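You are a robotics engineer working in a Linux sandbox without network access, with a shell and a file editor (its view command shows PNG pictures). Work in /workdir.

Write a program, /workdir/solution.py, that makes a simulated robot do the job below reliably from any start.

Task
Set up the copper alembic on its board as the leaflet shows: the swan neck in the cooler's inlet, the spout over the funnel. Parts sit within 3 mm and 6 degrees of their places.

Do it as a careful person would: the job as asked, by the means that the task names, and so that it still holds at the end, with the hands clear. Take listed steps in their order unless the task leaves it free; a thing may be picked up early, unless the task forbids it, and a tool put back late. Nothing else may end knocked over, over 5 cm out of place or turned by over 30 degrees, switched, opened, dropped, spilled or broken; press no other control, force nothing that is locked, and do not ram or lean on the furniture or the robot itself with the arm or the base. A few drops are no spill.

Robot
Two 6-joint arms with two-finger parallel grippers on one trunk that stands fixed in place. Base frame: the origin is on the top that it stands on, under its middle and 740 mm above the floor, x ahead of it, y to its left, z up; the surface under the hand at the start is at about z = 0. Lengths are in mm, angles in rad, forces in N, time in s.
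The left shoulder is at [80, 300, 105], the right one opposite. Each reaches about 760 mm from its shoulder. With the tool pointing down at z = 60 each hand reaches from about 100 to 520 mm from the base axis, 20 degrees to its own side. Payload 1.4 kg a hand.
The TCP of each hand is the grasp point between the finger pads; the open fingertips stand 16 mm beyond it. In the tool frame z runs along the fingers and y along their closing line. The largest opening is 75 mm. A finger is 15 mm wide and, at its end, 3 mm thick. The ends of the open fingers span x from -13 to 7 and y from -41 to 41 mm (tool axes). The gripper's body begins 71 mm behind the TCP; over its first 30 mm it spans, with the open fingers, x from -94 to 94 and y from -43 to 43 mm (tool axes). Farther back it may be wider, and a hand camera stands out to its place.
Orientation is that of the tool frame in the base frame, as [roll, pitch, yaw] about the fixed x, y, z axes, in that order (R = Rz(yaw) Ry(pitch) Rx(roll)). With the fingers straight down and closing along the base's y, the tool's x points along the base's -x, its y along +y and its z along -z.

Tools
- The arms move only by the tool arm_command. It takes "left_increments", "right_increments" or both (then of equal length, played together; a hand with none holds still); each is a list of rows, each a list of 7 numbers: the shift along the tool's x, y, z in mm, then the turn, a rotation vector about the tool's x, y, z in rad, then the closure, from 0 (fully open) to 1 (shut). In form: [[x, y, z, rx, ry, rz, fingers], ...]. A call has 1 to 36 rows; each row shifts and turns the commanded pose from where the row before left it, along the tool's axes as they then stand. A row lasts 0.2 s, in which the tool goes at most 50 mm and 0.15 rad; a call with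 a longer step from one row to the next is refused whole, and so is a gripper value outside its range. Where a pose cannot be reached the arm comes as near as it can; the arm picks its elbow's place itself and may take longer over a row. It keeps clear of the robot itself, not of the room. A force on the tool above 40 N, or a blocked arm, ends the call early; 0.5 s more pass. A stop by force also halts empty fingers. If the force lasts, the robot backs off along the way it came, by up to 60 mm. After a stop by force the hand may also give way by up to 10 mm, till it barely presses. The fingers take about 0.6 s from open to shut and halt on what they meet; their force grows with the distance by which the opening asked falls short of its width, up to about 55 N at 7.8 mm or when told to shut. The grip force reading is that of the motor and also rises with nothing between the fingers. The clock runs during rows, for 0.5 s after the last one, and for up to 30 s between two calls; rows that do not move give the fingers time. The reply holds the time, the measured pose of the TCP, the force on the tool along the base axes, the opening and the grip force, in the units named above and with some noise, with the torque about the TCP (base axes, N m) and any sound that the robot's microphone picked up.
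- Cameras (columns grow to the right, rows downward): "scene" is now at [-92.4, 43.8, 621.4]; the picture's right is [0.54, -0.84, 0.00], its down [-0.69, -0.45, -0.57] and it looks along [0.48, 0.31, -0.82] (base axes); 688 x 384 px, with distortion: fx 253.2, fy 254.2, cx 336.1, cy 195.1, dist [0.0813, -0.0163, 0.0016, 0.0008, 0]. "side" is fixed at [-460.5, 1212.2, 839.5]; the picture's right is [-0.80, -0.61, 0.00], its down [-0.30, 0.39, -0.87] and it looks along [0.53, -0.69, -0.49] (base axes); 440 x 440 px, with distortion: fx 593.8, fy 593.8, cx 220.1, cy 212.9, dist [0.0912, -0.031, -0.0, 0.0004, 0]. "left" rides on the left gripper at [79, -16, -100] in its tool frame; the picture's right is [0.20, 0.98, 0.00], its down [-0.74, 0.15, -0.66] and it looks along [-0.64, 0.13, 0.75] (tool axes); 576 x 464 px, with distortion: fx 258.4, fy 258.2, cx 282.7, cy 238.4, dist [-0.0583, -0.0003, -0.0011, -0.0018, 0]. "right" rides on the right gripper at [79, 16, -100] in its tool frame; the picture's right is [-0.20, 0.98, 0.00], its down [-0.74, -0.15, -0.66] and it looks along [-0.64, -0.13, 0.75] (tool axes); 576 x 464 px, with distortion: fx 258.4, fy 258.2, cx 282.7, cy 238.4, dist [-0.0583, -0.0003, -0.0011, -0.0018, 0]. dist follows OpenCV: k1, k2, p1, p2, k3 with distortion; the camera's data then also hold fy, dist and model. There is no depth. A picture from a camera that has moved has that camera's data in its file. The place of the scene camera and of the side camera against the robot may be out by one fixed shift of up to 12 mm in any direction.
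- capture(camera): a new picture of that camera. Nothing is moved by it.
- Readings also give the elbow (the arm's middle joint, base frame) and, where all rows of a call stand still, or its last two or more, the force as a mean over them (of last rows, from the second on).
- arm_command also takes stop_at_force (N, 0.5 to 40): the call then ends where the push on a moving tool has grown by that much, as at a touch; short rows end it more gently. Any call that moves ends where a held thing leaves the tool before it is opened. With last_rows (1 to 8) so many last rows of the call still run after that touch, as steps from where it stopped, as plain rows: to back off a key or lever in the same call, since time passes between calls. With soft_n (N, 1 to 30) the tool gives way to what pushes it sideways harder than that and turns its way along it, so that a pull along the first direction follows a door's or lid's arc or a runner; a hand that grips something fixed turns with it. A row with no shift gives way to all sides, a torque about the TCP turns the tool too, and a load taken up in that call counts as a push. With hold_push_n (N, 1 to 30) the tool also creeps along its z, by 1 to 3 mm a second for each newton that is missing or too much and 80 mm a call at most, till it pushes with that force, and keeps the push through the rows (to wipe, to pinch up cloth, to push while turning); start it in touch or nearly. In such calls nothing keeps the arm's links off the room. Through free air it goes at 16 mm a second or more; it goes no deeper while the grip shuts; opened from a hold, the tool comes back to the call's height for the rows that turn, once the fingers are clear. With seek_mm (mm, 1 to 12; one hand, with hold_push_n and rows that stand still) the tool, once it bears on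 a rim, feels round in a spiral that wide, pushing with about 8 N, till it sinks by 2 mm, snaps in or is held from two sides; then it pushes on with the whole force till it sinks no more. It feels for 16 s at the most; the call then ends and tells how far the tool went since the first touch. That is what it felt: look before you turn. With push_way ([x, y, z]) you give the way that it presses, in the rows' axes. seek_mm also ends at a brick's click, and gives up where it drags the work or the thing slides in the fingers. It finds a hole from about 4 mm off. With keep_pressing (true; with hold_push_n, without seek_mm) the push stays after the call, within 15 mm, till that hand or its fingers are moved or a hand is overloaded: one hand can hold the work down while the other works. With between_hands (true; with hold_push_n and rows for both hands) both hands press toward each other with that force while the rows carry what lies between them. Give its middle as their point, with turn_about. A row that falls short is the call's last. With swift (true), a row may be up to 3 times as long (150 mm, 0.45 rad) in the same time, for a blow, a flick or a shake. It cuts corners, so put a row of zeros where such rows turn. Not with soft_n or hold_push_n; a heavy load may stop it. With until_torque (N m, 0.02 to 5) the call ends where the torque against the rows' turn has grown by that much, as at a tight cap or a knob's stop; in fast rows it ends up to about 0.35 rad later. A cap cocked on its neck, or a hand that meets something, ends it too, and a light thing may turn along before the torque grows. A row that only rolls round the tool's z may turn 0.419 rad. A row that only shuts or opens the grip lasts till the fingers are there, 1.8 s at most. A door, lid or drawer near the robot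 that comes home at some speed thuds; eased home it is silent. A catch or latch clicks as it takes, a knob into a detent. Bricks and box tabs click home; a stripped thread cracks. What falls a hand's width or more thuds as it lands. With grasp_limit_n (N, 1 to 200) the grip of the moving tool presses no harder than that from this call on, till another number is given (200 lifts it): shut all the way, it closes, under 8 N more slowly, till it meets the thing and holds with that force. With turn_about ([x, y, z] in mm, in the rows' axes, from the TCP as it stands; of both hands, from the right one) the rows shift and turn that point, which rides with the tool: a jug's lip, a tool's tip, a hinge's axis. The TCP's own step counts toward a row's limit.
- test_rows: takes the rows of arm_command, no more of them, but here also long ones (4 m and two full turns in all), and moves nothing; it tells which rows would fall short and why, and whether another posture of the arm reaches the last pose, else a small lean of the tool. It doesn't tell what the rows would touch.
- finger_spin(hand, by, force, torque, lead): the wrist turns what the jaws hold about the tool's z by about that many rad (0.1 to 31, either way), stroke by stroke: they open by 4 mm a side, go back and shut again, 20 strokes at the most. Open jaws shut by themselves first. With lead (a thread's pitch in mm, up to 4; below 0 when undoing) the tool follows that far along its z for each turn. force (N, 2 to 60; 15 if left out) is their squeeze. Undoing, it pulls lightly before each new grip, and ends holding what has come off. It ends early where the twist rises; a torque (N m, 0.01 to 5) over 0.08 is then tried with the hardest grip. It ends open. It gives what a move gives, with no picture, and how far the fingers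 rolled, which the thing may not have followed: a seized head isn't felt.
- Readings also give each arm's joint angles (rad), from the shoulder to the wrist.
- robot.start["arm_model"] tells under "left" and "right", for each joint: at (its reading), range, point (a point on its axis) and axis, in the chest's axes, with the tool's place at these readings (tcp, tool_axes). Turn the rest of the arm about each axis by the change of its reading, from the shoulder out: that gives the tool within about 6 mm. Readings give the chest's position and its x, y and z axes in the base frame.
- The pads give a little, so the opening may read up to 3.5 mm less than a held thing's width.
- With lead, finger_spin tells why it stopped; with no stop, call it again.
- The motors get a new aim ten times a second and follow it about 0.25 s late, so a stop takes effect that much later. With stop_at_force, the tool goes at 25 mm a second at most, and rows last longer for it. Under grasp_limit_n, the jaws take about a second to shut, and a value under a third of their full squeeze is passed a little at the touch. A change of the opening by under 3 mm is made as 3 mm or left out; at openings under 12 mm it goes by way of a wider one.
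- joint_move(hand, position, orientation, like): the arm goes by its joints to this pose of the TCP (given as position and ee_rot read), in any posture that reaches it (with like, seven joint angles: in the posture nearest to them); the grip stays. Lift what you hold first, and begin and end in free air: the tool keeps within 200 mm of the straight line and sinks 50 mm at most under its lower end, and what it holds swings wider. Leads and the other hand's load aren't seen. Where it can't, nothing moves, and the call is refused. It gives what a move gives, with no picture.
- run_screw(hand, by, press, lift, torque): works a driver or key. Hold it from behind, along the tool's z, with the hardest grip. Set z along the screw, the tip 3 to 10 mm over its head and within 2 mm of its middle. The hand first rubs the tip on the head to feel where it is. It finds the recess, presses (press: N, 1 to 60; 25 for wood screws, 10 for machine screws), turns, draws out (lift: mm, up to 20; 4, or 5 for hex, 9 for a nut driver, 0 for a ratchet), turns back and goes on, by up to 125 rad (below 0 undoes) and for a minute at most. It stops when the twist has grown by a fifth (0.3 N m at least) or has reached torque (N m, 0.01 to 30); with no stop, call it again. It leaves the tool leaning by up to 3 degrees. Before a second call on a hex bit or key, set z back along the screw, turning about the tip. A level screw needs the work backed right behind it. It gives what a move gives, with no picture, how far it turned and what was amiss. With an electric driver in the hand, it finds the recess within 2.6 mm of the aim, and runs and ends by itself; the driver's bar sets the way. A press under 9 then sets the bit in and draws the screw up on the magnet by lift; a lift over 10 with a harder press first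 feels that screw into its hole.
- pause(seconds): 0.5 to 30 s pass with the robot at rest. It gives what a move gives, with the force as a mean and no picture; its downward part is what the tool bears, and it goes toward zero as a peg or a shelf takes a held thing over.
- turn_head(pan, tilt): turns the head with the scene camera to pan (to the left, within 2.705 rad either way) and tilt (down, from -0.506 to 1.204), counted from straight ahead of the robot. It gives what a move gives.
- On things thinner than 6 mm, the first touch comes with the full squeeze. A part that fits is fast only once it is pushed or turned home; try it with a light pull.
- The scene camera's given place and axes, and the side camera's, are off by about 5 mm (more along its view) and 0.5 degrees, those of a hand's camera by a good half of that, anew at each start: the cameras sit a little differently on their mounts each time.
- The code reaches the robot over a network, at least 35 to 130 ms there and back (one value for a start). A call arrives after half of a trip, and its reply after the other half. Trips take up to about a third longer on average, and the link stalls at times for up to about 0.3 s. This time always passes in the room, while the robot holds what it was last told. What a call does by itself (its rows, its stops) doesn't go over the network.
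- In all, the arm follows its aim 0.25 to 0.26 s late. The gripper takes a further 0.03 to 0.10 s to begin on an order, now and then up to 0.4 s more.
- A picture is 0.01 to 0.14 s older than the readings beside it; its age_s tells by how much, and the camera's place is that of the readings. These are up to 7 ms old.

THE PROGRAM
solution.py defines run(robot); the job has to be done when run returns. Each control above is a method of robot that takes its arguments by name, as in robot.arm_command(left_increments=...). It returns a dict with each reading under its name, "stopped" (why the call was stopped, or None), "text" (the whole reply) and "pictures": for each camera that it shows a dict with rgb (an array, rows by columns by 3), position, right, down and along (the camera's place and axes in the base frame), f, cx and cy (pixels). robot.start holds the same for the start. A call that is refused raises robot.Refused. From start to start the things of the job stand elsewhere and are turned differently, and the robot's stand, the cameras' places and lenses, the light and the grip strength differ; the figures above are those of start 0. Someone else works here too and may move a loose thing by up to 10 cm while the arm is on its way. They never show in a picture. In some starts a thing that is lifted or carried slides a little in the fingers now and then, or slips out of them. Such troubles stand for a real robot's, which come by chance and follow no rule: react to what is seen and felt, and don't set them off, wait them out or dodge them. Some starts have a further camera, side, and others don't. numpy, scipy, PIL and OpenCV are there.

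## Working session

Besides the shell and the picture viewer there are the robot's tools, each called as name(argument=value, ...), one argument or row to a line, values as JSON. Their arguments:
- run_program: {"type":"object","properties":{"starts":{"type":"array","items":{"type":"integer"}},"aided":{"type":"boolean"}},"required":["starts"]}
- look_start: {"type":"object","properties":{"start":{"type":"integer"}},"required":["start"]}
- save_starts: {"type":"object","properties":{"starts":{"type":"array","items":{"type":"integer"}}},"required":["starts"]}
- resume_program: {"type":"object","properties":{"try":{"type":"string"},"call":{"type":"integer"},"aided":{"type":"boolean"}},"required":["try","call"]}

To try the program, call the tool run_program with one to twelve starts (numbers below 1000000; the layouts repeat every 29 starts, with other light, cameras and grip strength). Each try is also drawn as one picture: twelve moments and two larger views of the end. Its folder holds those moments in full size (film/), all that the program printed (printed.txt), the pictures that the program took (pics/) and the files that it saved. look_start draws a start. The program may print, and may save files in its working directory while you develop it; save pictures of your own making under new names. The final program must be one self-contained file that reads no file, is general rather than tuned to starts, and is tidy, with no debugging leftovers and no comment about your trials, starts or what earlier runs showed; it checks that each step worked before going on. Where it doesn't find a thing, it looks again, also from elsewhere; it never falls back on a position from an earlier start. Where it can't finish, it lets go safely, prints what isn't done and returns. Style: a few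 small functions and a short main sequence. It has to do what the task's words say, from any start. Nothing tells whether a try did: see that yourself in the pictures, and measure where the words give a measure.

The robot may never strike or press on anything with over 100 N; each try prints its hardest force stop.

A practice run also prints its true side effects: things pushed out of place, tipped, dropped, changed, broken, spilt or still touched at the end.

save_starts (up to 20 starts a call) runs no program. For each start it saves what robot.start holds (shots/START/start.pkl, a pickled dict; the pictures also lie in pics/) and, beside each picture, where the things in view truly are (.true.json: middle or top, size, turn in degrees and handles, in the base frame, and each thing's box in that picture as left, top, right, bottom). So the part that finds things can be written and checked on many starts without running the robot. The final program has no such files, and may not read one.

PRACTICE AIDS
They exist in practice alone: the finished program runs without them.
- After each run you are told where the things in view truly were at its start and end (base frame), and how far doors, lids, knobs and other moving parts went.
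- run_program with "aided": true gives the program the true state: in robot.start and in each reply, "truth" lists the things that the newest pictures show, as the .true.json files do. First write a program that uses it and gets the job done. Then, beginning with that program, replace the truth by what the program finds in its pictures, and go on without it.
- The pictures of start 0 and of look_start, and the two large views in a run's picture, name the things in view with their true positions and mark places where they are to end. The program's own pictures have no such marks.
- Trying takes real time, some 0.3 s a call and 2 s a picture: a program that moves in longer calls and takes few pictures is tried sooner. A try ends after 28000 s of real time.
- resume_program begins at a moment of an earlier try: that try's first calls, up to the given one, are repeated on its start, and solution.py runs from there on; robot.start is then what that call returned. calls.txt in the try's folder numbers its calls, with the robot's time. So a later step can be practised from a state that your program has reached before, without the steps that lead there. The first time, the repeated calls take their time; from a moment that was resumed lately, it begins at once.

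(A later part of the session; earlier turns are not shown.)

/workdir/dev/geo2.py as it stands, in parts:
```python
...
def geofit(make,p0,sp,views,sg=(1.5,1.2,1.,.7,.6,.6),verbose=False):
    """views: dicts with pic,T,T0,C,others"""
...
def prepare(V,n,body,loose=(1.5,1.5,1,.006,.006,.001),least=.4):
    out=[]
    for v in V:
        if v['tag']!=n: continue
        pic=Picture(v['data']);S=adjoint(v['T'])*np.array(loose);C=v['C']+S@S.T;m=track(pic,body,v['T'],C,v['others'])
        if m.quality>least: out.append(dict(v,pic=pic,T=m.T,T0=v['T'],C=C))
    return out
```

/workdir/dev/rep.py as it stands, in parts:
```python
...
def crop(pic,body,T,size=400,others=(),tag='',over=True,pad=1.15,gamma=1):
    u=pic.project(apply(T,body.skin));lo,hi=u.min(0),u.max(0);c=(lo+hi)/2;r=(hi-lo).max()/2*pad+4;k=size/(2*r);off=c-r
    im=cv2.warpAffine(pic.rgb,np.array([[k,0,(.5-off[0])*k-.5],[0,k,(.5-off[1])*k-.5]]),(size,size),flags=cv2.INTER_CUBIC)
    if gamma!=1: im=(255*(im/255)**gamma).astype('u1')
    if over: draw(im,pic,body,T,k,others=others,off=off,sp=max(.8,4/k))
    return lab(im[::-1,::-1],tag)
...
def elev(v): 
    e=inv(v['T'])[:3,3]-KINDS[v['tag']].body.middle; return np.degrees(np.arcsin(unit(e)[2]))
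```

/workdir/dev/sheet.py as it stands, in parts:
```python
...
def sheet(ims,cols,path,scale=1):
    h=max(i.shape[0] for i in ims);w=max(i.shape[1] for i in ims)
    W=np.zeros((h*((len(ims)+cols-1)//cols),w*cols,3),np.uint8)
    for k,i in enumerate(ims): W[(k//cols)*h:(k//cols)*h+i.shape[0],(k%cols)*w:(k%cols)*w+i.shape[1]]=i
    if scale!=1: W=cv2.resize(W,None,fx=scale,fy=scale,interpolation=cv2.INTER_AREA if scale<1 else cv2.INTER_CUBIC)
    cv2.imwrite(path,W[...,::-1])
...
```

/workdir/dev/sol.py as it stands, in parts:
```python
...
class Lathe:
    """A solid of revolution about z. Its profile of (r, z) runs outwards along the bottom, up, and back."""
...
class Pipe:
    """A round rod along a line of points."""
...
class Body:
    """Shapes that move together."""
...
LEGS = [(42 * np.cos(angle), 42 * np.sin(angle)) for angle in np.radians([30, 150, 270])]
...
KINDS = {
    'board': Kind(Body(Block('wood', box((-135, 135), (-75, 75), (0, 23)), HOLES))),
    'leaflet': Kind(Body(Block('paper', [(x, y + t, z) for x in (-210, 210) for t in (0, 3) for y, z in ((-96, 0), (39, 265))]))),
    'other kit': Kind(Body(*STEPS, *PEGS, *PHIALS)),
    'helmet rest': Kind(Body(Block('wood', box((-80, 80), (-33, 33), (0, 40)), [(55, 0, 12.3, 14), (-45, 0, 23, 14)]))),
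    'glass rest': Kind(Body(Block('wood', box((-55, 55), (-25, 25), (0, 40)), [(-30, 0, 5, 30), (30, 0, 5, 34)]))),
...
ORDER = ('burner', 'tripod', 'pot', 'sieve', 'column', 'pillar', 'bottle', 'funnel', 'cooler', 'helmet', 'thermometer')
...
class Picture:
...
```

```bash
cd /workdir; cat dev/aid.py dev/show.py dev/rep.py dev/geo2.py dev/fitall.py dev/mkV.py dev/plantest.py dev/build.py dev/sheet.py
```

```text
# dev-only helpers
import pickle,time
np.set_printoptions(suppress=True,linewidth=200,precision=2)
TRUE={'still board':'board','spirit burner':'burner','burner tripod':'tripod','copper pot':'pot','herb sieve':'sieve','herb column':'column','cooler pillar':'pillar','receiver bottle':'bottle','small funnel':'funnel','coil cooler':'cooler','swan neck helmet':'helmet','still thermometer':'thermometer','leaflet':'leaflet','helmet rest':'helmet rest','glass rest':'glass rest'}
MIDDLE={'cooler':(0,-15.8,50),'helmet':(60,0,26.5)}
def true_poses(truth):
    out={}
    for t in truth or ():
        n=TRUE.get(t['name'])
        if t['name']=='stepped side' and t['tilt']==0: out['other kit']=shift(430,t['centre'][1])
        if n is None or n in out: continue
        if n=='leaflet' and t['centre'][1]>560: continue
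        m=MIDDLE.get(n,(0,0,t['size'][2]/2))
        T=shift(*t['centre'])@spin('z',np.radians(t['yaw']))@spin('y',-np.radians(t['tilt'])*(n=='helmet'))@shift(*-np.array(m,float))
        if t['tilt']==0: T[2,3]=t['foot_top_z'][0]+13*(n=='helmet')
        out[n]=T
    return out
class Spy:
    """wraps the robot; logs pictures and keeps the newest truth"""
    def __init__(s,robot): s.r=robot; s.start=robot.start; s.Refused=robot.Refused; s.log=[]; s.last=dict(robot.start); s.truth=true_poses(robot.start.get('truth')); s.tag=''; s.calls=0
    def __getattr__(s,name):
        def call(**k):
            r=getattr(s.r,name)(**k); s.calls+=1
            if r.get('truth'): s.truth.update(true_poses(r['truth']))
            if name=='capture': s.log.append((s.tag,k['camera'],{a:b for a,b in {**s.last,**r}.items() if a not in('text','arm_model')}))
            else: s.last=r
            return r
        return call
    def save(s): pickle.dump((s.start,s.log),open('log.pkl','wb'))
def seed(b,spy,names=None,noise=0.):
    for n,T in spy.truth.items():
        if names is None or n in names:
            loose=n in('pillar','funnel','thermometer','helmet')
            b.things[n].put(b.estimate,None,T,np.array(STANDING) if not loose else (1,1,.7,.02,.02,.012),np.array(STANDING)*(.5 if n=='board' else 1),np.eye(4))
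def start_aided(spy,views=(300,240,220)):
    b=Bench(spy);seed(b,spy)
    for a in b.arms: a.travel(PARKED)
    for pan in (-.5,.5,0): b.order('turn_head',pan=pan,tilt=.9); spy.tag='survey'; spy.capture(camera='scene')
    seed(b,spy);B=b.things['board']
    for a in b.arms:
        seen=[]
        for d in views:
            try: seen.append(b.view(a,B,d,seen))
            except Blocked as e: print(e); continue
            spy.tag='board';old=spy.truth['board'];shot=b.shoot(a)
            if norm(to_twist(inv(old)@spy.truth['board']))>1: seed(b,spy,['board']);shot.state[B]=B.place;print('board moved')
            b.learn_mount(a,shot);b.sight(a,shot,B)
        a.travel(PARKED)
    return b
def run(robot):
    spy=Spy(robot);rec=[]
    try:
        b=start_aided(spy)
        for n in ORDER:
            t=b.things[n]
            try:
                for attempt in range(2):
                    here=b.pose(t);G=[Grasps(b,a,t) for a in b.arms];M=[g.merits(here,t.kind.depth+14,45) for g in G]
                    plan=max((g.pairing(m,m,None) for g,m in zip(G,M)),key=lambda p:p.merit);a=plan.arm;o=[x for x in b.arms if x is not a][0];spy.tag='take '+n
                    try: take(b,t,plan);break
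                    except Missing: print('missing',n);seed(b,spy,[n]);a.travel(PARKED)
                else: continue
                print(n,a.hand,'width %.1f'%a.width,'inhand',to_twist(t.place.local()@plan.grasp)*(1,1,1,57,57,57))
                side=SIDE[a.hand];done=0
                for k in range(3000):
                    T=shift(RANDOM.uniform(250,400),side*RANDOM.uniform(-40,120),RANDOM.uniform(250,380))@aim(-side*RANDOM.uniform(0,1.3),RANDOM.uniform(.6,1.3))
                    q=a.tool.readings(T)
                    if slack(q)<.1 or a.clearance(q[None],b.obstacles(a,t),load=(t.body,t.place.local()))[0]<35: continue
                    a.travel(q);break
                P=b.pose(t);c=apply(P,t.body.middle*(1,1,.6));mount=o.camera.local();seen=[]
                for want in (.05,-.5,-.25):
                    N=3000;d=RANDOM.uniform(130,175,N)+t.body.radius*.5
                    poses=aim(side*RANDOM.uniform(0,1.9,N),RANDOM.uniform(.3,2,N))@spin('z',RANDOM.uniform(-2,2,N));poses[:,:3,3]=c-np.einsum('nij,nj->ni',poses[:,:3,:3],apply(mount,d[:,None]*unit(np.array([0,-.5,1]))))
                    q=o.tool.readings(poses);ok=np.flatnonzero(slack(q)>.08);ok=ok[o.clearance(q[ok],b.obstacles(o))>25]
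                    if not len(ok): print('no view');continue
                    e=unit(apply(inv(P),(poses[ok]@mount)[:,:3,3])-t.body.middle*(1,1,.3));i=ok[np.argmin(abs(e[:,2]-want)+(.4*abs(e[:,0]) if n=='helmet' else 0))]
                    o.travel(q[i]);spy.tag='show '+n;shot=b.shoot(o);T,J=shot.relative(t)
                    rec.append(dict(tag=n,T=T,C=J@b.estimate.covariance@J.T,data=spy.log[-1][2]['pictures'][o.hand],others=[(x,inv(o.camera.chain(shot.state)[0])@a.pose) for x in (fingers(round(a.width)),PALM)]+b.hiding(o,np.eye(4),t)[:2]))
                o.travel(PARKED);spy.tag='back '+n
                set_down(b,a,None,here,{'pillar':14,'funnel':20,'thermometer':32,'helmet':14}.get(n,0))
                a.travel(PARKED);spy.capture(camera='scene');print('  back',to_twist(inv(here)@spy.truth[n])[:3])
            except Trouble as e:
                print(n,repr(e));break
    finally: spy.save();pickle.dump([dict(r,others=[]) for r in rec],open('rec.pkl','wb'))
import sys,pickle,os; sys.path.insert(0,'/workdir/dev')
from sol import *; from sheet import *
exec(open('/workdir/dev/aid.py').read())
class Fake:
    def __init__(s,st): s.start=st
    def capture(s,camera): return s.now
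def draw(im,pic,body,T,k,col=(0,255,255),others=(),off=(0,0),sp=2.):
    e=outline(pic,body,T,others,sp)
    for u in pic.project(apply(T,e[:,POINT])): cv2.circle(im,tuple(((u-off+.5)*k-.5).round().astype(int)),0,col,-1)
def crop(pic,body,T,size=400,others=(),tag='',over=True,pad=1.15,gamma=1):
    u=pic.project(apply(T,body.skin));lo,hi=u.min(0),u.max(0);c=(lo+hi)/2;r=(hi-lo).max()/2*pad+4;k=size/(2*r);off=c-r
    im=cv2.warpAffine(pic.rgb,np.array([[k,0,(.5-off[0])*k-.5],[0,k,(.5-off[1])*k-.5]]),(size,size),flags=cv2.INTER_CUBIC)
    if gamma!=1: im=(255*(im/255)**gamma).astype('u1')
    if over: draw(im,pic,body,T,k,others=others,off=off,sp=max(.8,4/k))
    return lab(im[::-1,::-1],tag)
def replay(path,use=(),verbose=False):
    """calibrates from board (+ things in use); returns bench and views"""
    st,log=pickle.load(open(path,'rb'));f=Fake(st);b=Bench(f);arms={a.hand:a for a in b.arms};truth={};views=[]
    def seed(tr):
        for n,T in true_poses(tr).items():
            if n not in truth or norm(to_twist(inv(truth[n])@T))>1.5:
                truth[n]=T;loose=n in('pillar','funnel','thermometer','helmet','cooler')
                b.things[n].put(b.estimate,None,T,(.3,.3,.001,.0002,.0002,.005) if not loose else (2,2,1,.03,.03,.01),np.array(STANDING)*.01,np.eye(4))
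    seed(st.get('truth'))
    for tag,cam,r in log:
        seed(r.get('truth'))
        if cam not in arms: continue
        a=arms[cam];b.readings=f.now=r;shot=b.shoot(a)
        if tag=='board': b.learn_mount(a,shot)
        res={n:b.sight(a,shot,b.things[n]) for n in dict.fromkeys(('board',)+tuple(use)) if n in truth and norm(shot.relative(b.things[n])[0][:3,3])<380}
        if verbose: print(tag,cam,res)
        views.append(dict(tag=tag,arm=a,shot=shot,pic=shot.picture,r=r))
    b.estimate.shots.append(Shot(None,{},None));b.estimate.solve()
    for v in views:
        if v['tag'] in b.things:
            t=b.things[v['tag']];b.readings=v['r'];v['T'],J=v['shot'].relative(t);v['C']=J@b.estimate.covariance@J.T
            v['others']=b.hiding(v['arm'],v['arm'].camera.chain(v['shot'].state)[0],t)
    return b,views
def elev(v): 
    e=inv(v['T'])[:3,3]-KINDS[v['tag']].body.middle; return np.degrees(np.arcsin(unit(e)[2]))
from rep import *
from scipy.spatial import cKDTree
def geofit(make,p0,sp,views,sg=(1.5,1.2,1.,.7,.6,.6),verbose=False):
    """views: dicts with pic,T,T0,C,others"""
    p0=np.array(p0,float);p=p0.copy();sp=np.array(sp,float);free=np.where(sp>0)[0]
    for it,s in enumerate(sg):
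        sh=make(p);pert=[make(p+.2*np.eye(len(p))[j]) for j in free]
        Hs=np.diag(1/sp[free]**2);gs=Hs@(p0-p)[free];st=[];rms=[]
        for v in views:
            pic,T=v['pic'],v['T'];E=outline(pic,sh,T,v.get('others',()),2.5)
            if len(E)<15: continue
            uv,n,J=linearise(pic,E,T);A=np.einsum('ni,nij->nj',n,J)
            y,w=nearest_crossing(*pic.crossings(uv,n,max(3,int(3*s))),np.zeros(len(E)),s);w=w*E[:,WEIGHT]
            v['q']=w.sum()/E[:,WEIGHT].sum()
            G=np.zeros((len(E),len(free)));eye=inv(T)[:3,3]
            key=lambda e:np.c_[e[:,:3],e[:,10]*100,e[:,12]*100]
            def disp(body):
                F=body.edges(eye,.7);d,i=cKDTree(key(F)).query(key(E))
                t=F[i,3:6];P=F[i,:3]+t*((E[:,:3]-F[i,:3])*t).sum(1)[:,None]
                return ((pic.project(apply(T,P))-uv)*n).sum(1),d<2
            d0,ok0=disp(sh)
            for k,s2 in enumerate(pert):
                d,ok=disp(s2);G[:,k]=np.where(ok&ok0,np.clip((d-d0)/.2,-8,8),0)
            W=w/.6**2;Ci=inv(v['C']);x0=to_twist(T@inv(v['T0']))
            Haa=A.T@(A*W[:,None])+Ci;Hag=A.T@(G*W[:,None]);ga=A.T@(W*y)-Ci@x0
            K=np.linalg.solve(Haa,Hag);Hs=Hs+G.T@(G*W[:,None])-Hag.T@K;gs=gs+G.T@(W*y)-K.T@ga
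            st.append((v,np.linalg.solve(Haa,ga),K));rms.append(np.sqrt((w*y*y).sum()/w.sum()));v['E']=E;v['y']=y;v['w']=w
        dp=np.linalg.solve(Hs,gs);p[free]+=dp
        for v,d,K in st: v['T']=to_pose(d-K@dp)@v['T']
        if verbose or it==len(sg)-1: print(len(st),'rms %.2f q %.2f'%(np.mean(rms),np.mean([v['q'] for v,_,_ in st])),p.round(2).tolist())
    sd=0*p;sd[free]=np.sqrt(np.diag(inv(Hs)))
    return p,sd
def prepare(V,n,body,loose=(1.5,1.5,1,.006,.006,.001),least=.4):
    out=[]
    for v in V:
        if v['tag']!=n: continue
        pic=Picture(v['data']);S=adjoint(v['T'])*np.array(loose);C=v['C']+S@S.T;m=track(pic,body,v['T'],C,v['others'])
        if m.quality>least: out.append(dict(v,pic=pic,T=m.T,T0=v['T'],C=C))
    return out
from geo2 import *
def ring(a): return [(42*np.cos(x),42*np.sin(x)) for x in np.radians([30,150,270])]
M={
'burner':(lambda p:Body(Lathe('',[(0,0),(p[0],0),(p[0],p[1]),(p[2],31),(18,p[3]),(p[4],p[5]),(p[4],p[6]),(p[7],p[8]),(p[7],p[9]-2),(1,p[9]),(0,p[9])])),[25,26,23,35,9,38,43,3,45,53],[0,1,1,1,1,1,1,1,1,1]),
'sieve':(lambda p:Body(Lathe('',[(0,0),(p[0],0),(p[0],p[1]),(p[2],p[1]),(p[2],p[3]),(p[4],p[3]),(p[4],p[5]),(p[6],p[5]),(p[6],p[7]),(p[8],p[9]),(0,p[9])])),[24,12,27.5,15,3,28,7,40,5,42],[1,1,.3,1,1,1,1,1,1,.3]),
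'column':(lambda p:Body(Lathe('',[(0,20),(29,20),(29,0),(p[0],0),(p[0],p[1]),(p[2],p[3]),(p[2],p[4]),(p[5],p[4]),(p[5],24),(0,24)])),[32.5,16,26,22,62,22.5],[.3,1,1,1,.2,1]),
'bottle':(lambda p:Body(Lathe('',[(0,0),(p[0],0),(p[0],p[1]),(p[2],p[3]),(p[2],p[4]),(p[5],p[4]),(p[5],40),(0,40)])),[20,36,8.5,48,60,5.5],[.2,1,1,1,.2,1]),
'funnel':(lambda p:Body(Lathe('',[(0,0),(4,0),(4,20),(p[0],20),(p[0],p[1]),(p[2],p[3]),(p[2],p[4]),(p[5],p[4]),(p[5],38),(2,24),(0,24)])),[9,24,18,37,44,16.5],[1,1,.5,1,.3,1]),
'pillar':(lambda p:Body(Lathe('',[(0,0),(11.5,0),(11.5,14),(p[0],14),(p[0],p[1]),(p[2],p[3]),(p[4],p[5]),(p[6],p[7]),(p[8],p[9]),(p[8],p[10]),(p[11],p[10]),(p[11],114),(p[12],p[13]),(0,p[13])])),[16,22,11.5,33,13,55,11,83,16,93,104,8,6,116],[.3,1,1,1,1,3,1,1,.3,1,1,1,1,.2]),
'thermometer':(lambda p:Body(Lathe('',[(0,0),(4,0),(4,32),(p[0],32),(p[0],p[1]),(p[2],p[1]),(p[2],p[3]-3),(2,p[3]),(0,p[3])])),[9,47,3.75,100],[.2,1,1,.3]),
'cooler':(lambda p:Body(Lathe('',[(0,0),(p[0],0),(p[0],p[1]),(p[2],p[1]),(p[2],50),(0,50)]),Lathe('',[(0,p[3]),(p[4],p[3]),(p[4],p[5]),(p[6],p[5]),(p[6],88),(0,88)]),Pipe('',p[7],[(0,-28,p[8]),(0,-p[9]+4,p[10]),(0,-p[9],p[10]-5),(0,-p[9],p[11])])),[29,80,26,83,9,100,6.5,2.8,22,57,18,6],[.2,3,1,2,1,.5,1,1,3,2,3,3]),
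'pot':(lambda p:Body(Lathe('',[(0,0),(p[0],0),(p[1],6),(p[2],14),(p[3],24),(p[4],36),(p[5],48),(p[6],58),(p[7],66),(p[8],p[9]),(p[8],p[10]),(p[11],p[10]),(p[11],50),(0,50)])),[28,37,44,49,51,49,44,36,28,70,92,25.5],[3,3,2,2,.3,2,2,2,1,2,.2,1]),
'helmet':(lambda p:Body(Lathe('',[(0,0),(p[0],0),(p[0],p[1]),(p[2],p[1]),(p[2],p[3]),(p[4],36),(p[5],44),(p[6],50),(p[7],p[8]),(p[7],p[9]),(p[10],p[9]),(p[10],30),(0,30)]),Pipe('',p[11],[(20,0,p[12]),(41,0,p[13]),(49,0,p[14]),(58,0,p[15]),(131,0,p[16]),(139,0,p[17]),(p[18]-1.5,0,p[19]),(p[18],0,20),(p[18],0,p[20])])),[22,14,29,25,27,22.5,17,11,54,65,7,4,35,54,59,60,39.5,35,145,28,-11],[1,1,.3,3,2,2,2,1,2,2,1,.5,3,3,3,3,3,3,.3,2,2]),
'tripod':(lambda p:Body(Lathe('',[(p[0],76),(p[0],p[1]),(p[2],p[1]),(p[2],p[3]),(p[4],p[3]),(p[0],76)]),*[Pipe('',p[5],[(x*p[6]/42,y*p[6]/42,2),(x*p[6]/42,y*p[6]/42,72)]) for x,y in ring(0)]),[31,72,47,80,31.2,3.3,42],[2,1,.2,.2,2,1,.5]),
}
if __name__=='__main__':
    V=pickle.load(open('/tmp/V.pkl','rb'));ims=[]
    for n in sys.argv[1:] or M:
        make,p,sp=M[n];vs=prepare(V,n,make(np.array(p,float)),(1.5,1.5,1,.01 if n=='helmet' else .006,.006,.03 if n in('cooler','tripod','helmet') else .001));print(n,end=' ')
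        p,sd=geofit(make,p,sp,vs);vs.sort(key=elev)
        ims+=[crop(v['pic'],make(p),v['T'],310,v['others'],f"{n} {v['q']:.2f}") for v in (vs[::len(vs)//5][:5] if sys.argv[1:] else (vs[0],vs[len(vs)//2]))]
    sheet(ims,5,'/tmp/a.png')
from rep import *
V=[]
for s in sys.argv[1:]:
    t0=time.time();b,views=replay(f'/workdir/runs/{s}/log.pkl',('helmet rest','glass rest'));print(time.time()-t0)
    V+=[dict(tag=v['tag'],T=v['T'],C=v['C'],data=v['r']['pictures'][v['arm'].hand],others=v['others'],s=s) for v in views if 'T' in v]
pickle.dump(V,open('/tmp/V.pkl','wb'))
import sys; sys.path.insert(0,'/workdir/dev')
from rep import *
tr=pickle.load(open('truth.pkl','rb'))

for s in map(int,sys.argv[1:]) if sys.argv[1:] else range(29):
    st=pickle.load(open(f'shots/{s}/start.pkl','rb'));b=Bench(Fake(st));t0=time.time()
    for a in b.arms:
        T=links(a.hand,PARKED)[5];b.readings[a.hand+'_position']=T[:3,3];b.readings[a.hand+'_ee_rot']=Rotation.from_matrix(T[:3,:3]).as_euler('xyz')
    P=true_poses([d[s] for d in tr.values() if s in d]);y=P['board'][1,3]
    P.setdefault('leaflet',shift(590,y+20)@spin('z',-np.pi/2));P.setdefault('other kit',shift(430,round((y+500)/50)*50+15))
    d=P['thermometer'][:3,3]-P['funnel'][:3,3];P.setdefault('glass rest',shift(*(P['funnel'][:2,3]+d[:2]/2))@spin('z',np.arctan2(d[1],d[0])))
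    P.setdefault('helmet rest',shift(*P['pillar'][:2,3])@spin('z',heading(P['pillar']))@shift(-55))
    for n,T in P.items(): b.things[n].put(b.estimate,None,T,STANDING,STANDING,np.eye(4))
    out=[]
    for n in ORDER:
        t=b.things[n];p=plan_carry(b,t);out.append(f"{p.arm.hand[0]}{np.degrees(lean(p.grasp@spin('y',np.pi))):2.0f}:{p.merit:.2f}{chr(32 if p.spot is None else 42)}" if p.merit else '   ---   ')
        t.put(b.estimate,None,seat_of(b,t),STANDING)
    print('%2d'%s,*out,'%.0fs'%(time.time()-t0))
"""python dev/build.py [extra.py]: joins src/*.py into dev/sol.py; solution.py = that (+ extra dev file)."""
import sys,glob
text='\n\n'.join(open(f).read().rstrip('\n')+'\n' for f in sorted(glob.glob('/workdir/src/[0-9]*.py')))
open('/workdir/dev/sol.py','w').write(text)
if len(sys.argv)>1 and sys.argv[1]!='-':
    open('/workdir/solution.py','w').write(text+''.join('\n\n'+open(f).read() for f in sys.argv[1:] if f!='final'))
import pickle,sys,numpy as np,cv2
def sheet(ims,cols,path,scale=1):
    h=max(i.shape[0] for i in ims);w=max(i.shape[1] for i in ims)
    W=np.zeros((h*((len(ims)+cols-1)//cols),w*cols,3),np.uint8)
    for k,i in enumerate(ims): W[(k//cols)*h:(k//cols)*h+i.shape[0],(k%cols)*w:(k%cols)*w+i.shape[1]]=i
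    if scale!=1: W=cv2.resize(W,None,fx=scale,fy=scale,interpolation=cv2.INTER_AREA if scale<1 else cv2.INTER_CUBIC)
    cv2.imwrite(path,W[...,::-1])
def lab(im,t):
    im=np.ascontiguousarray(im).copy();cv2.putText(im,t,(3,14),0,0.5,(0,0,0),3);cv2.putText(im,t,(3,14),0,0.5,(255,255,0),1);return im
```

View /workdir/start0/pics/000_scene.png

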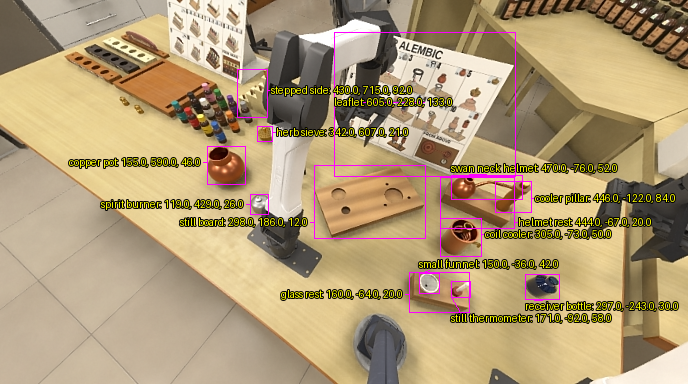

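```bash
cd /workdir; export OMP_NUM_THREADS=1 OPENBLAS_NUM_THREADS=1; python dev/build.py; cat > /tmp/r.py <<'E'
import sys; sys.path.insert(0,'/workdir/dev')
from rep import *
R=pickle.load(open('runs/012_start19/rec.pkl','rb'))+pickle.load(open('runs/012_start5/rec.pkl','rb'))
print([(r['tag'],round(elev(r))) for r in R])
for k,names in enumerate((ORDER[:6],ORDER[6:])):
  ims=[]
  for n in names:
    vs=[r for r in R if r['tag']==n][:3]
    for v in vs:
        ims.append(crop(Picture(v['data']),KINDS[n].body,v['T'],270,over=False,pad=1.4,tag=f"{n} {elev(v):.0f}",gamma=.8))
  sheet(ims,6,f'/tmp/a{k}.png')
E
python /tmp/r.py
```

```text
[('burner', 2), ('burner', 2), ('burner', 3), ('tripod', -6), ('tripod', -23), ('tripod', -26), ('pot', -6), ('pot', -38), ('pot', -22), ('sieve', 0), ('sieve', -13), ('sieve', -12), ('column', -2), ('column', -1), ('column', -6), ('pillar', -8), ('pillar', -42), ('pillar', -27), ('bottle', -4), ('bottle', -19), ('bottle', -22), ('funnel', -1), ('funnel', -10), ('funnel', -5), ('cooler', -6), ('cooler', -11), ('cooler', -13), ('helmet', 0), ('helmet', -34), ('helmet', -19), ('thermometer', -7), ('thermometer', -33), ('thermometer', -26), ('tripod', -4), ('tripod', -38), ('tripod', -23), ('pot', -5), ('pot', -28), ('pot', -24), ('sieve', -2), ('sieve', -9), ('sieve', -6), ('column', -9), ('column', -9), ('column', -9), ('pillar', -10), ('pillar', -41), ('pillar', -26), ('bottle', 15), ('bottle', -5), ('bottle', -5)]
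```

View /tmp/a0.png

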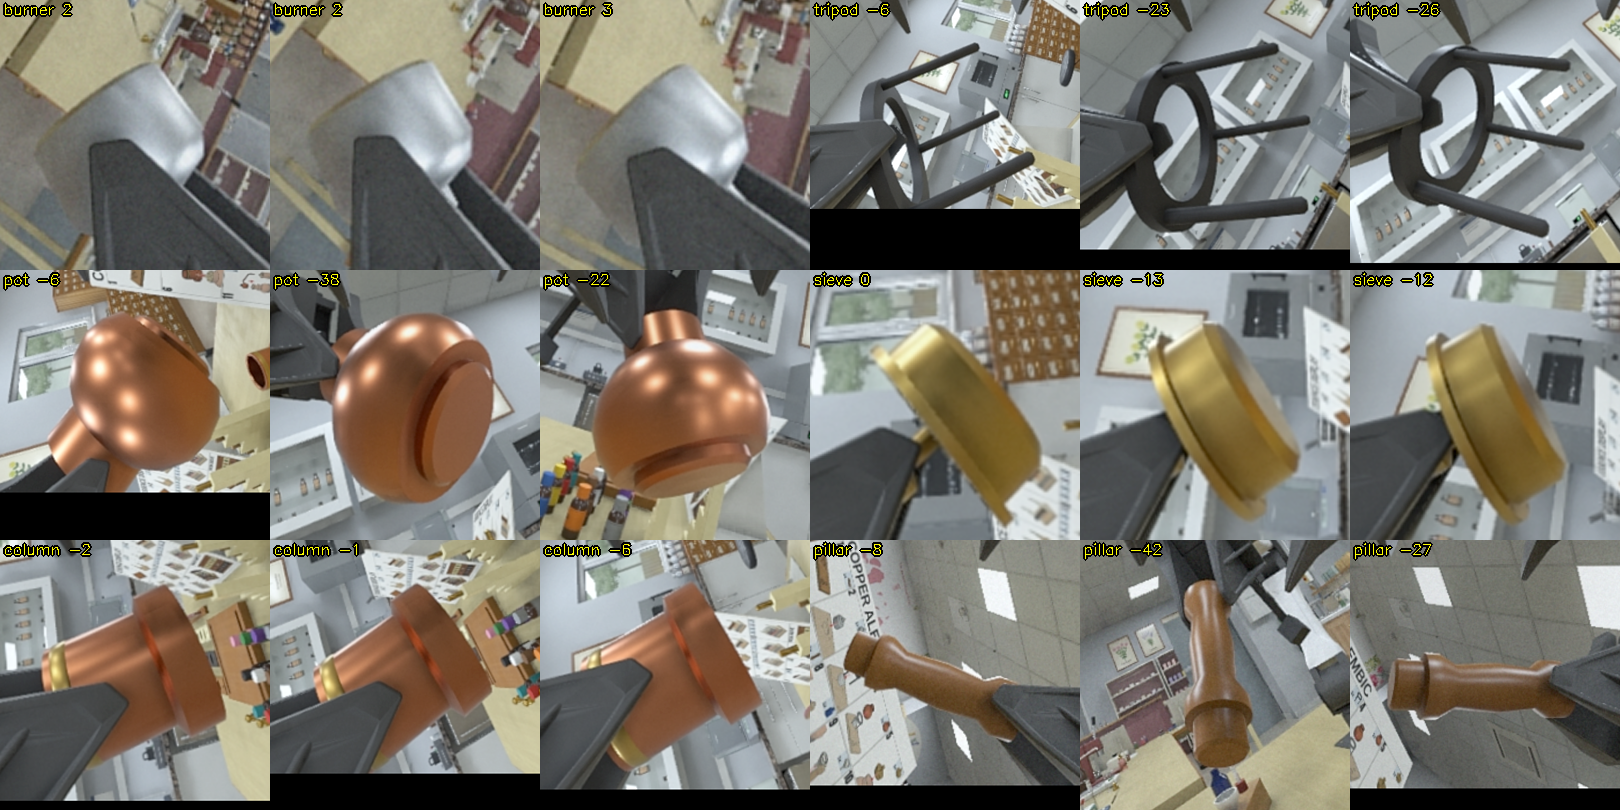

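View /tmp/a1.png

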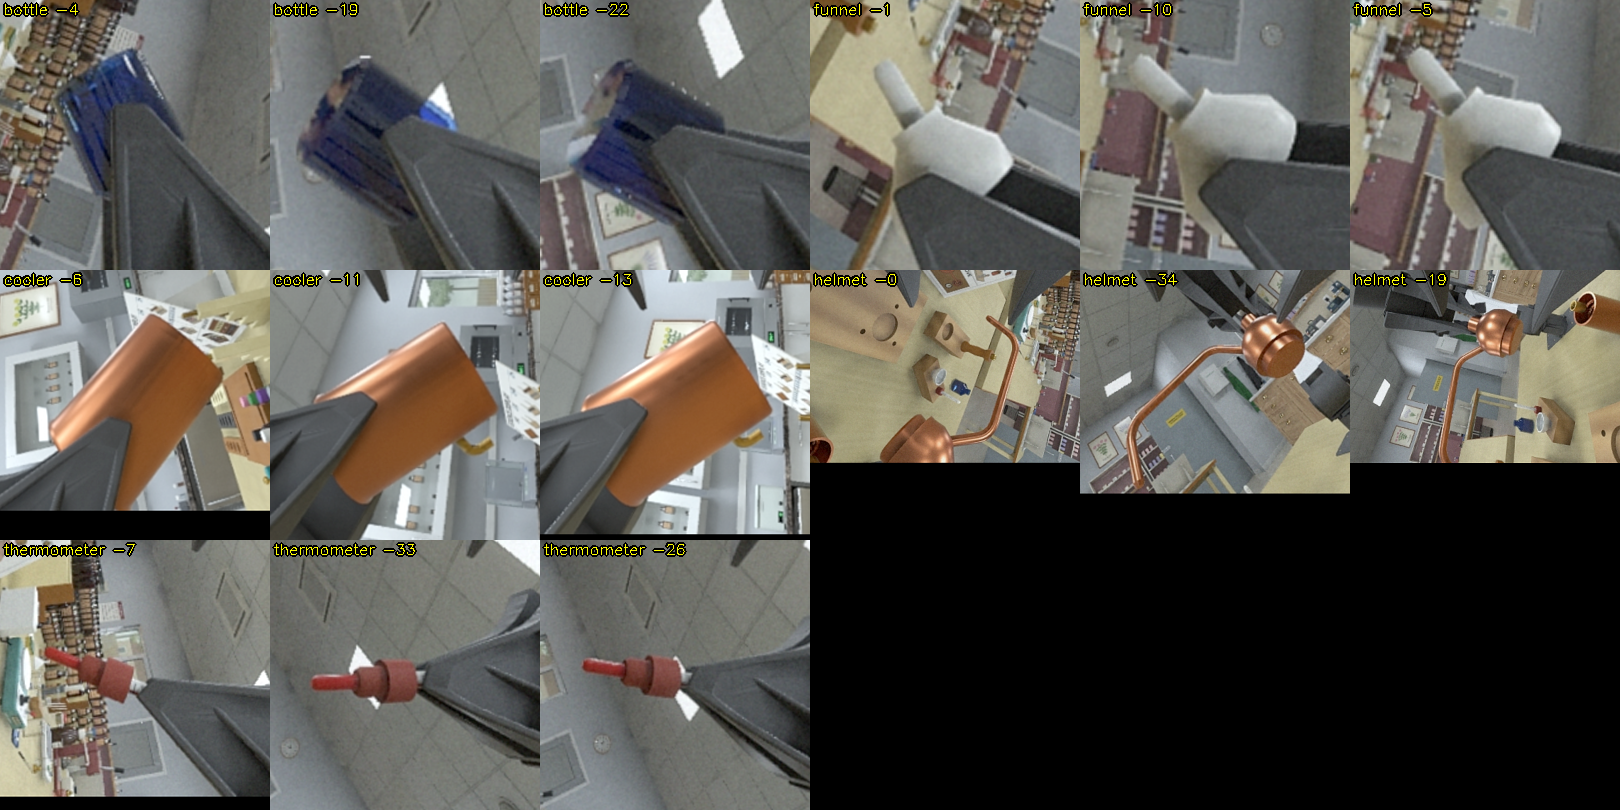

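```bash
cd /workdir; export OMP_NUM_THREADS=1 OPENBLAS_NUM_THREADS=1; ls -la /tmp/V.pkl; cat > dev/fitunder.py <<'E'
from geo2 import *
def L(*n): return Lathe('',np.reshape(n,(-1,2)))
M={
'pot':(lambda p:Body(L(0,0,p[0]-p[1],0,p[0],p[1],p[0],p[2],p[3],p[2],p[4],14,p[5],24,p[6],36,p[7],48,p[8],58,p[9],66,27.5,p[10],27.5,92.4,25.2,92.4,25.2,50,0,50)),[31,2,7,38,43.3,47.7,50,48,42.6,37,71.2],[2,1,2,3,2,2,1,2,2,2,2]),
'sieve':(lambda p:Body(L(0,0,p[0]-p[1],0,p[0],p[1],p[0],p[2],p[3],p[2],p[3],p[4],2.9,p[4],2.9,p[5],6.8,p[5],6.8,40.5,5.4,42,0,42)),[24,2,15,27.9,18,29],[1,1,2,.3,2,2]),
'pillar':(lambda p:Body(L(0,0,p[0]-p[1],0,p[0],p[1],p[0],p[2],15.9,p[2],15.9,p[3],10.9,32.7,12.8,58,10.8,83,15.9,92,15.9,103.7,7.8,103.7,7.8,114,6.4,116,0,116)),[11.5,1.5,14,21.3],[1,1,2,1]),
'funnel':(lambda p:Body(L(0,0,p[0]-p[1],0,p[0],p[1],p[0],p[2],p[3],p[2],p[3],p[4],18.9,p[5],18.9,44.5,17.1,44.5,17.1,38,2,24,0,24)),[4,1.5,18,9.2,21,37],[1,1,2,1,2,2]),
'thermometer':(lambda p:Body(L(0,0,p[0]-1,0,p[0],1,p[0],p[1],p[2]-p[3],p[1],p[2],p[1]+p[3],p[2],p[4],p[5],p[4],p[5],p[6],3.7,p[6],3.7,97,2,100,0,100)),[3,20,6,1.5,32,9,46],[1,3,1,1,2,.3,1]),
'helmet':(lambda p:Body(L(0,0,p[0]-p[1],0,p[0],p[1],p[0],p[2],p[3],p[2],p[3],28.7,26.9,36,21.7,44,15.8,50,10.5,53.3,10.5,65,6.7,65,6.7,30,0,30),Pipe('',p[4],[(20,0,p[5]),(41,0,p[6]),(49,0,p[7]),(58,0,p[8]),(131,0,p[9]),(139,0,p[10]),(p[11]-1.5,0,25.4),(p[11],0,20),(p[11],0,p[12])])),[22,2,14.5,28.5,3.85,33.7,53.3,58.4,58.9,37,33,145,-11],[1,1,1,.3,.3,1,1,1,1,1,1,.2,2]),
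'tripod':(lambda p:Body(L(p[0],76,p[0],p[1],47,p[1],47,80,p[0],80,p[0],76),*[Pipe('',p[2],[(x,y,p[3]),(x,y,72)]) for x,y in LEGS]),[32.6,72.2,3.3,2],[1,1,.5,1]),
'column':(lambda p:Body(L(0,20,29,20,29,0,p[0],0,p[0],p[1],p[2],p[3],p[2],62,23,62,23,24,0,24)),[32.5,16,26,22],[.3,2,.5,2]),
}
if __name__=='__main__':
    R=pickle.load(open('runs/012_start19/rec.pkl','rb'))+pickle.load(open('runs/012_start5/rec.pkl','rb'));V=pickle.load(open('/tmp/V.pkl','rb'));ims=[]
    for n in sys.argv[1:] or M:
        make,p,sp=M[n];body=make(np.array(p,float))
        us=prepare(R,n,body,(2,2,2,.02,.02,.03 if n in('cooler','tripod','helmet') else .001),.25)
        vs=prepare(V,n,body,(1.5,1.5,1,.01 if n=='helmet' else .006,.006,.03 if n in('cooler','tripod','helmet') else .001));print(n,len(us),end=' ')
        p,sd=geofit(make,p,sp,us+vs);print('    ',sd)
        ims+=[crop(v['pic'],make(p),v['T'],400,v['others'],f"{n} {v['q']:.2f}",pad=1.1) for v in us[:3 if sys.argv[1:] else 1]]
    sheet(ims,4 if not sys.argv[1:] else 3,'/tmp/a.png')
E
time python dev/fitunder.py
```

```text
-rw-r--r-- 1 agent agent 150111485 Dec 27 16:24 /tmp/V.pkl
pot 6 18 rms 0.36 q 0.58 [31.21, 3.23, 8.29, 40.83, 43.95, 48.08, 50.14, 47.92, 42.1, 36.43, 70.86]
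     [0.04 0.03 0.04 0.07 0.07 0.05 0.03 0.03 0.07 0.09 0.05]
sieve 6 24 rms 0.31 q 0.59 [23.63, 2.91, 15.89, 27.47, 18.91, 29.69]
     [0.03 0.03 0.03 0.03 0.03 0.05]
pillar 6 24 rms 0.31 q 0.64 [11.65, 1.43, 14.24, 21.56]
     [0.04 0.05 0.05 0.15]
funnel 3 17 rms 0.29 q 0.64 [4.1, 1.68, 18.13, 8.63, 23.42, 36.91]
     [0.05 0.15 0.09 0.07 0.12 0.09]
thermometer 3 19 rms 0.26 q 0.69 [2.94, 19.75, 6.2, 1.32, 31.79, 8.96, 45.71]
     [0.05 0.13 0.07 0.11 0.13 0.03 0.12]
helmet 3 21 rms 0.34 q 0.63 [21.92, 2.04, 14.64, 28.27, 3.82, 33.91, 53.16, 58.36, 58.89, 37.07, 33.04, 145.45, -11.0]
     [0.07 0.08 0.06 0.03 0.01 0.16 0.11 0.11 0.07 0.12 0.19 0.12 2.  ]
tripod 6 12 rms 0.28 q 0.73 [33.18, 72.42, 3.3, 2.0]
     [0.02 0.03 0.01 1.  ]
column 6 15 rms 0.31 q 0.58 [32.25, 15.95, 25.85, 21.98]
     [0.03 0.03 0.02 0.04]
real	1m1.541s
user	1m1.189s
sys	0m0.928s
```

View /tmp/a.png

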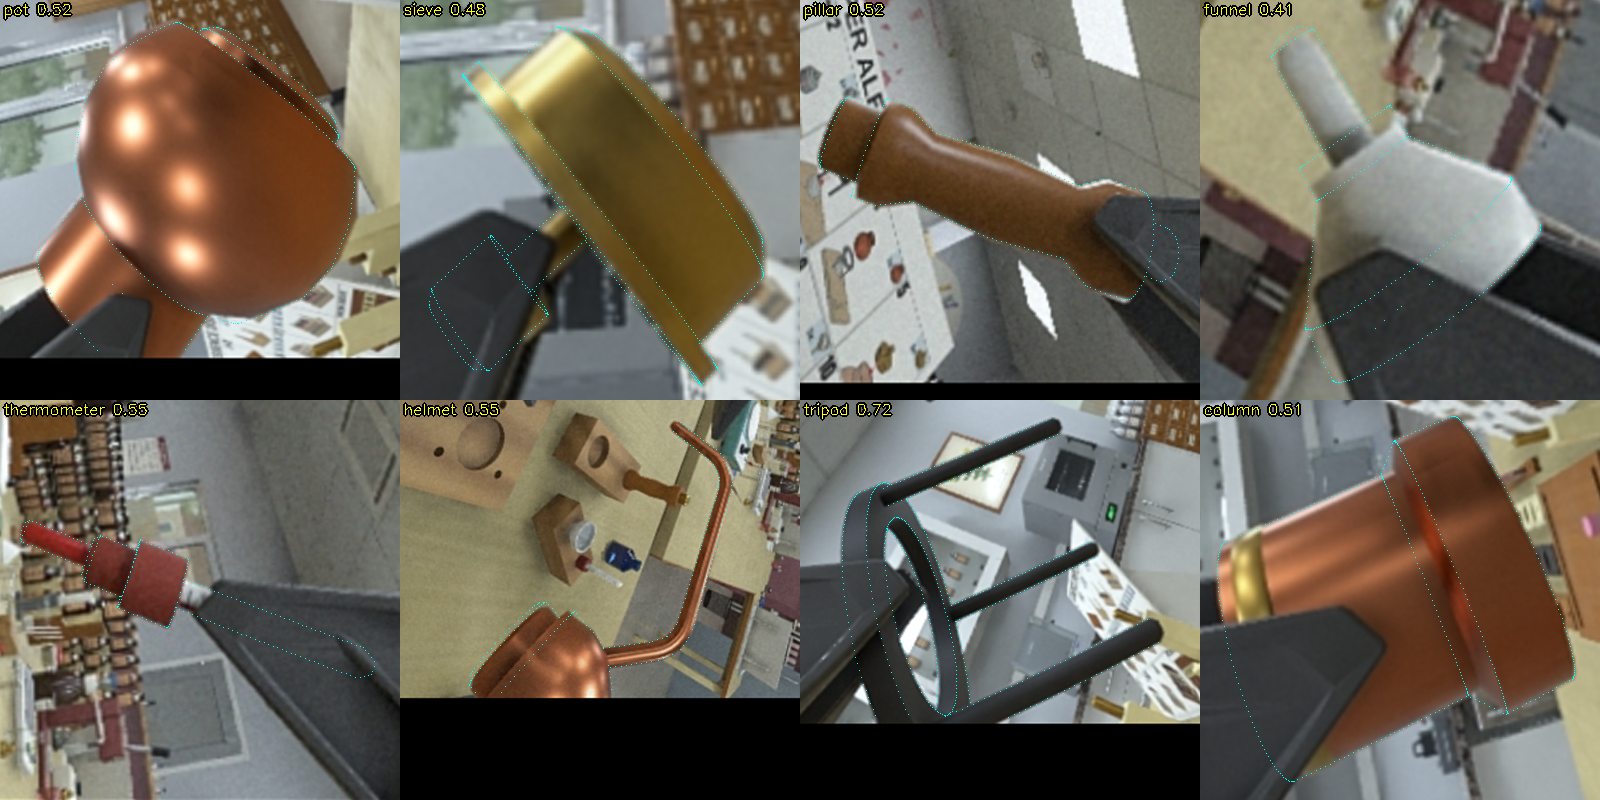

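```bash
cd /workdir; ls runs/012_start5 | head -20; tail -8 runs/012_start5/calls.txt | cut -c1-400; cat runs/012_start5/printed.txt | tail -30
```

```text
calls.txt
film
film.png
log.pkl
pics
printed.txt
rec.pkl
solution.py
354 537.5 s arm_command
355 538.5 s arm_command
356 539.3 s arm_command
357 540.1 s arm_command
358 540.2 s capture
359 541.9 s arm_command
360 543.3 s arm_command
361 548.3 s arm_command
column left width 51.2 inhand [-0.91  0.11 -2.35 -0.08 -0.26  0.17]
  back [-0.03 -2.    0.  ]
pillar right width 30.8 inhand [-0.5  -0.19 -1.09  1.02  0.42 -0.68]
  back [ 0.34 -0.94  0.  ]
bottle right width 38.9 inhand [-1.54 -0.48 -0.88 -0.15  0.91  0.17]
Traceback (most recent call last):
  File "solution.py", line 1286, in run
    a.travel(PARKED);spy.capture(camera='scene');print('  back',to_twist(inv(here)@spy.truth[n])[:3])
    ~~~~~~~~^^^^^^^^
  File "solution.py", line 886, in travel
    self.play(self.reading, links(self.hand, a + np.outer(share, b - a))[5])
    ~~~~~~~~~^^^^^^^^^^^^^^^^^^^^^^^^^^^^^^^^^^^^^^^^^^^^^^^^^^^^^^^^^^^^^^^
  File "solution.py", line 806, in play
    self.bench.order('arm_command', **{self.hand + '_increments': rows[i:i + 36]}, **options)
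    ~~~~~~~~~~~~~~~~^^^^^^^^^^^^^^^^^^^^^^^^^^^^^^^^^^^^^^^^^^^^^^^^^^^^^^^^^^^^^^^^^^^^^^^^^
  File "solution.py", line 947, in order
    self.readings = getattr(self.robot, control)(**arguments)
                    ~~~~~~~~~~~~~~~~~~~~~~~~~~~~^^^^^^^^^^^^^
  File "solution.py", line 1226, in call
    r=getattr(s.r,name)(**k); s.calls+=1
Refused: row 1 steps farther than a row can; nothing moved
```

```bash
cd /workdir; cat > solution.py <<'E'
def run(robot):
    print(robot.start['text'])
E
```

```text
(no output)
```

resume_program(
  try="012_start5",
  call=361,
)

```text
start 5: the program ran to its end; ended at 548 s after 0 calls; force stops 0; side effects: none; picture: runs/013_start5/film.png
truly, at the start (base frame, mm): still board middle [329.0, 95.0, 12.0], turned -90.0 degrees; spirit burner middle [155.0, 112.0, 26.0], turned -58.0 degrees; burner tripod middle [252.0, 312.0, 40.0], turned -82.0 degrees; copper pot middle [127.0, 495.0, 46.0], turned 14.0 degrees; herb sieve middle [338.0, 440.0, 21.0], turned 139.0 degrees; herb column middle [453.0, 435.0, 31.0], turned 91.0 degrees; cooler pillar middle [387.0, -216.0, 84.0], turned -110.0 degrees; receiver bottle middle [370.0, -297.0, 30.0], turned 157.0 degrees; small funnel middle [140.0, -95.0, 42.0], turned -85.0 degrees; coil cooler middle [147.0, 2.0, 50.0], turned -177.0 degrees; swan neck helmet middle [227.0, -317.0, 30.0], turned -114.0 degrees; still thermometer middle [146.0, -155.0, 58.0], turned -85.0 degrees; helmet rest middle [406.0, -165.0, 20.0], turned -110.0 degrees; leaflet middle [614.0, 90.0, 133.0], turned -91.0 degrees; stepped side middle [430.0, 615.0, 92.0], turned 180.0 degrees; stepped side middle [495.0, 615.0, 92.0], turned 180.0 degrees
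truly, at the end (base frame, mm): still board middle [329.0, 95.0, 12.0], turned -90.0 degrees; spirit burner middle [155.0, 112.0, 26.0], turned -58.0 degrees; burner tripod middle [252.0, 312.0, 40.0], turned -82.0 degrees; copper pot middle [127.0, 497.0, 46.0], turned 13.0 degrees; herb sieve middle [338.0, 439.0, 21.0], turned 139.0 degrees; herb column middle [455.0, 435.0, 31.0], turned 92.0 degrees; cooler pillar middle [386.0, -216.0, 84.0], turned -111.0 degrees; receiver bottle middle [370.0, -299.0, 30.0], turned 156.0 degrees; small funnel middle [140.0, -95.0, 42.0], turned -85.0 degrees; coil cooler middle [147.0, 2.0, 50.0], turned -177.0 degrees; swan neck helmet middle [227.0, -317.0, 30.0], turned -114.0 degrees; still thermometer middle [146.0, -155.0, 58.0], turned -85.0 degrees
clock: 548.3
left_position: [240.5, 298.9, 515.3]
left_ee_rot: [0.025, 1.502, 0.024]
left_wrist_force: [0.3, 1.6, -0.5]
left_wrist_torque: [0.0, -0.03, -0.02]
left_width: 67.2
left_grip_force: 0.1
left_joint angles: [0.103, -0.702, 0.0, 1.299, 0.906, 1.674, -0.009]
left_elbow: [-90.0, 315.0, 307.0]
right_position: [224.8, -313.9, 481.3]
right_ee_rot: [-2.149, 1.421, -2.175]
right_wrist_force: [-0.1, -0.1, 3.3]
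right_wrist_torque: [-0.01, 0.03, -0.02]
right_width: 54.9
right_grip_force: 0.1
right_joint angles: [-0.855, -0.695, 0.0, 1.257, 1.129, 0.75, -0.213]
right_elbow: [-37.8, -188.0, 308.0]
right hand out of reach, approached as far as the arm can: row 21 (row 21: the arm can't take that pose from this posture; short by 16.0 mm and 0.052 rad)
right joints allow a turn about the tool's z of: [0.175, -0.175]
chest position: [0.1, -0.1, 105.0]
chest axes: [[1.0, 0.0, 0.0], [0.0, 1.0, 0.0], [0.0, 0.0, 1.0]]
head pan, tilt: [-0.002, 0.899]
```

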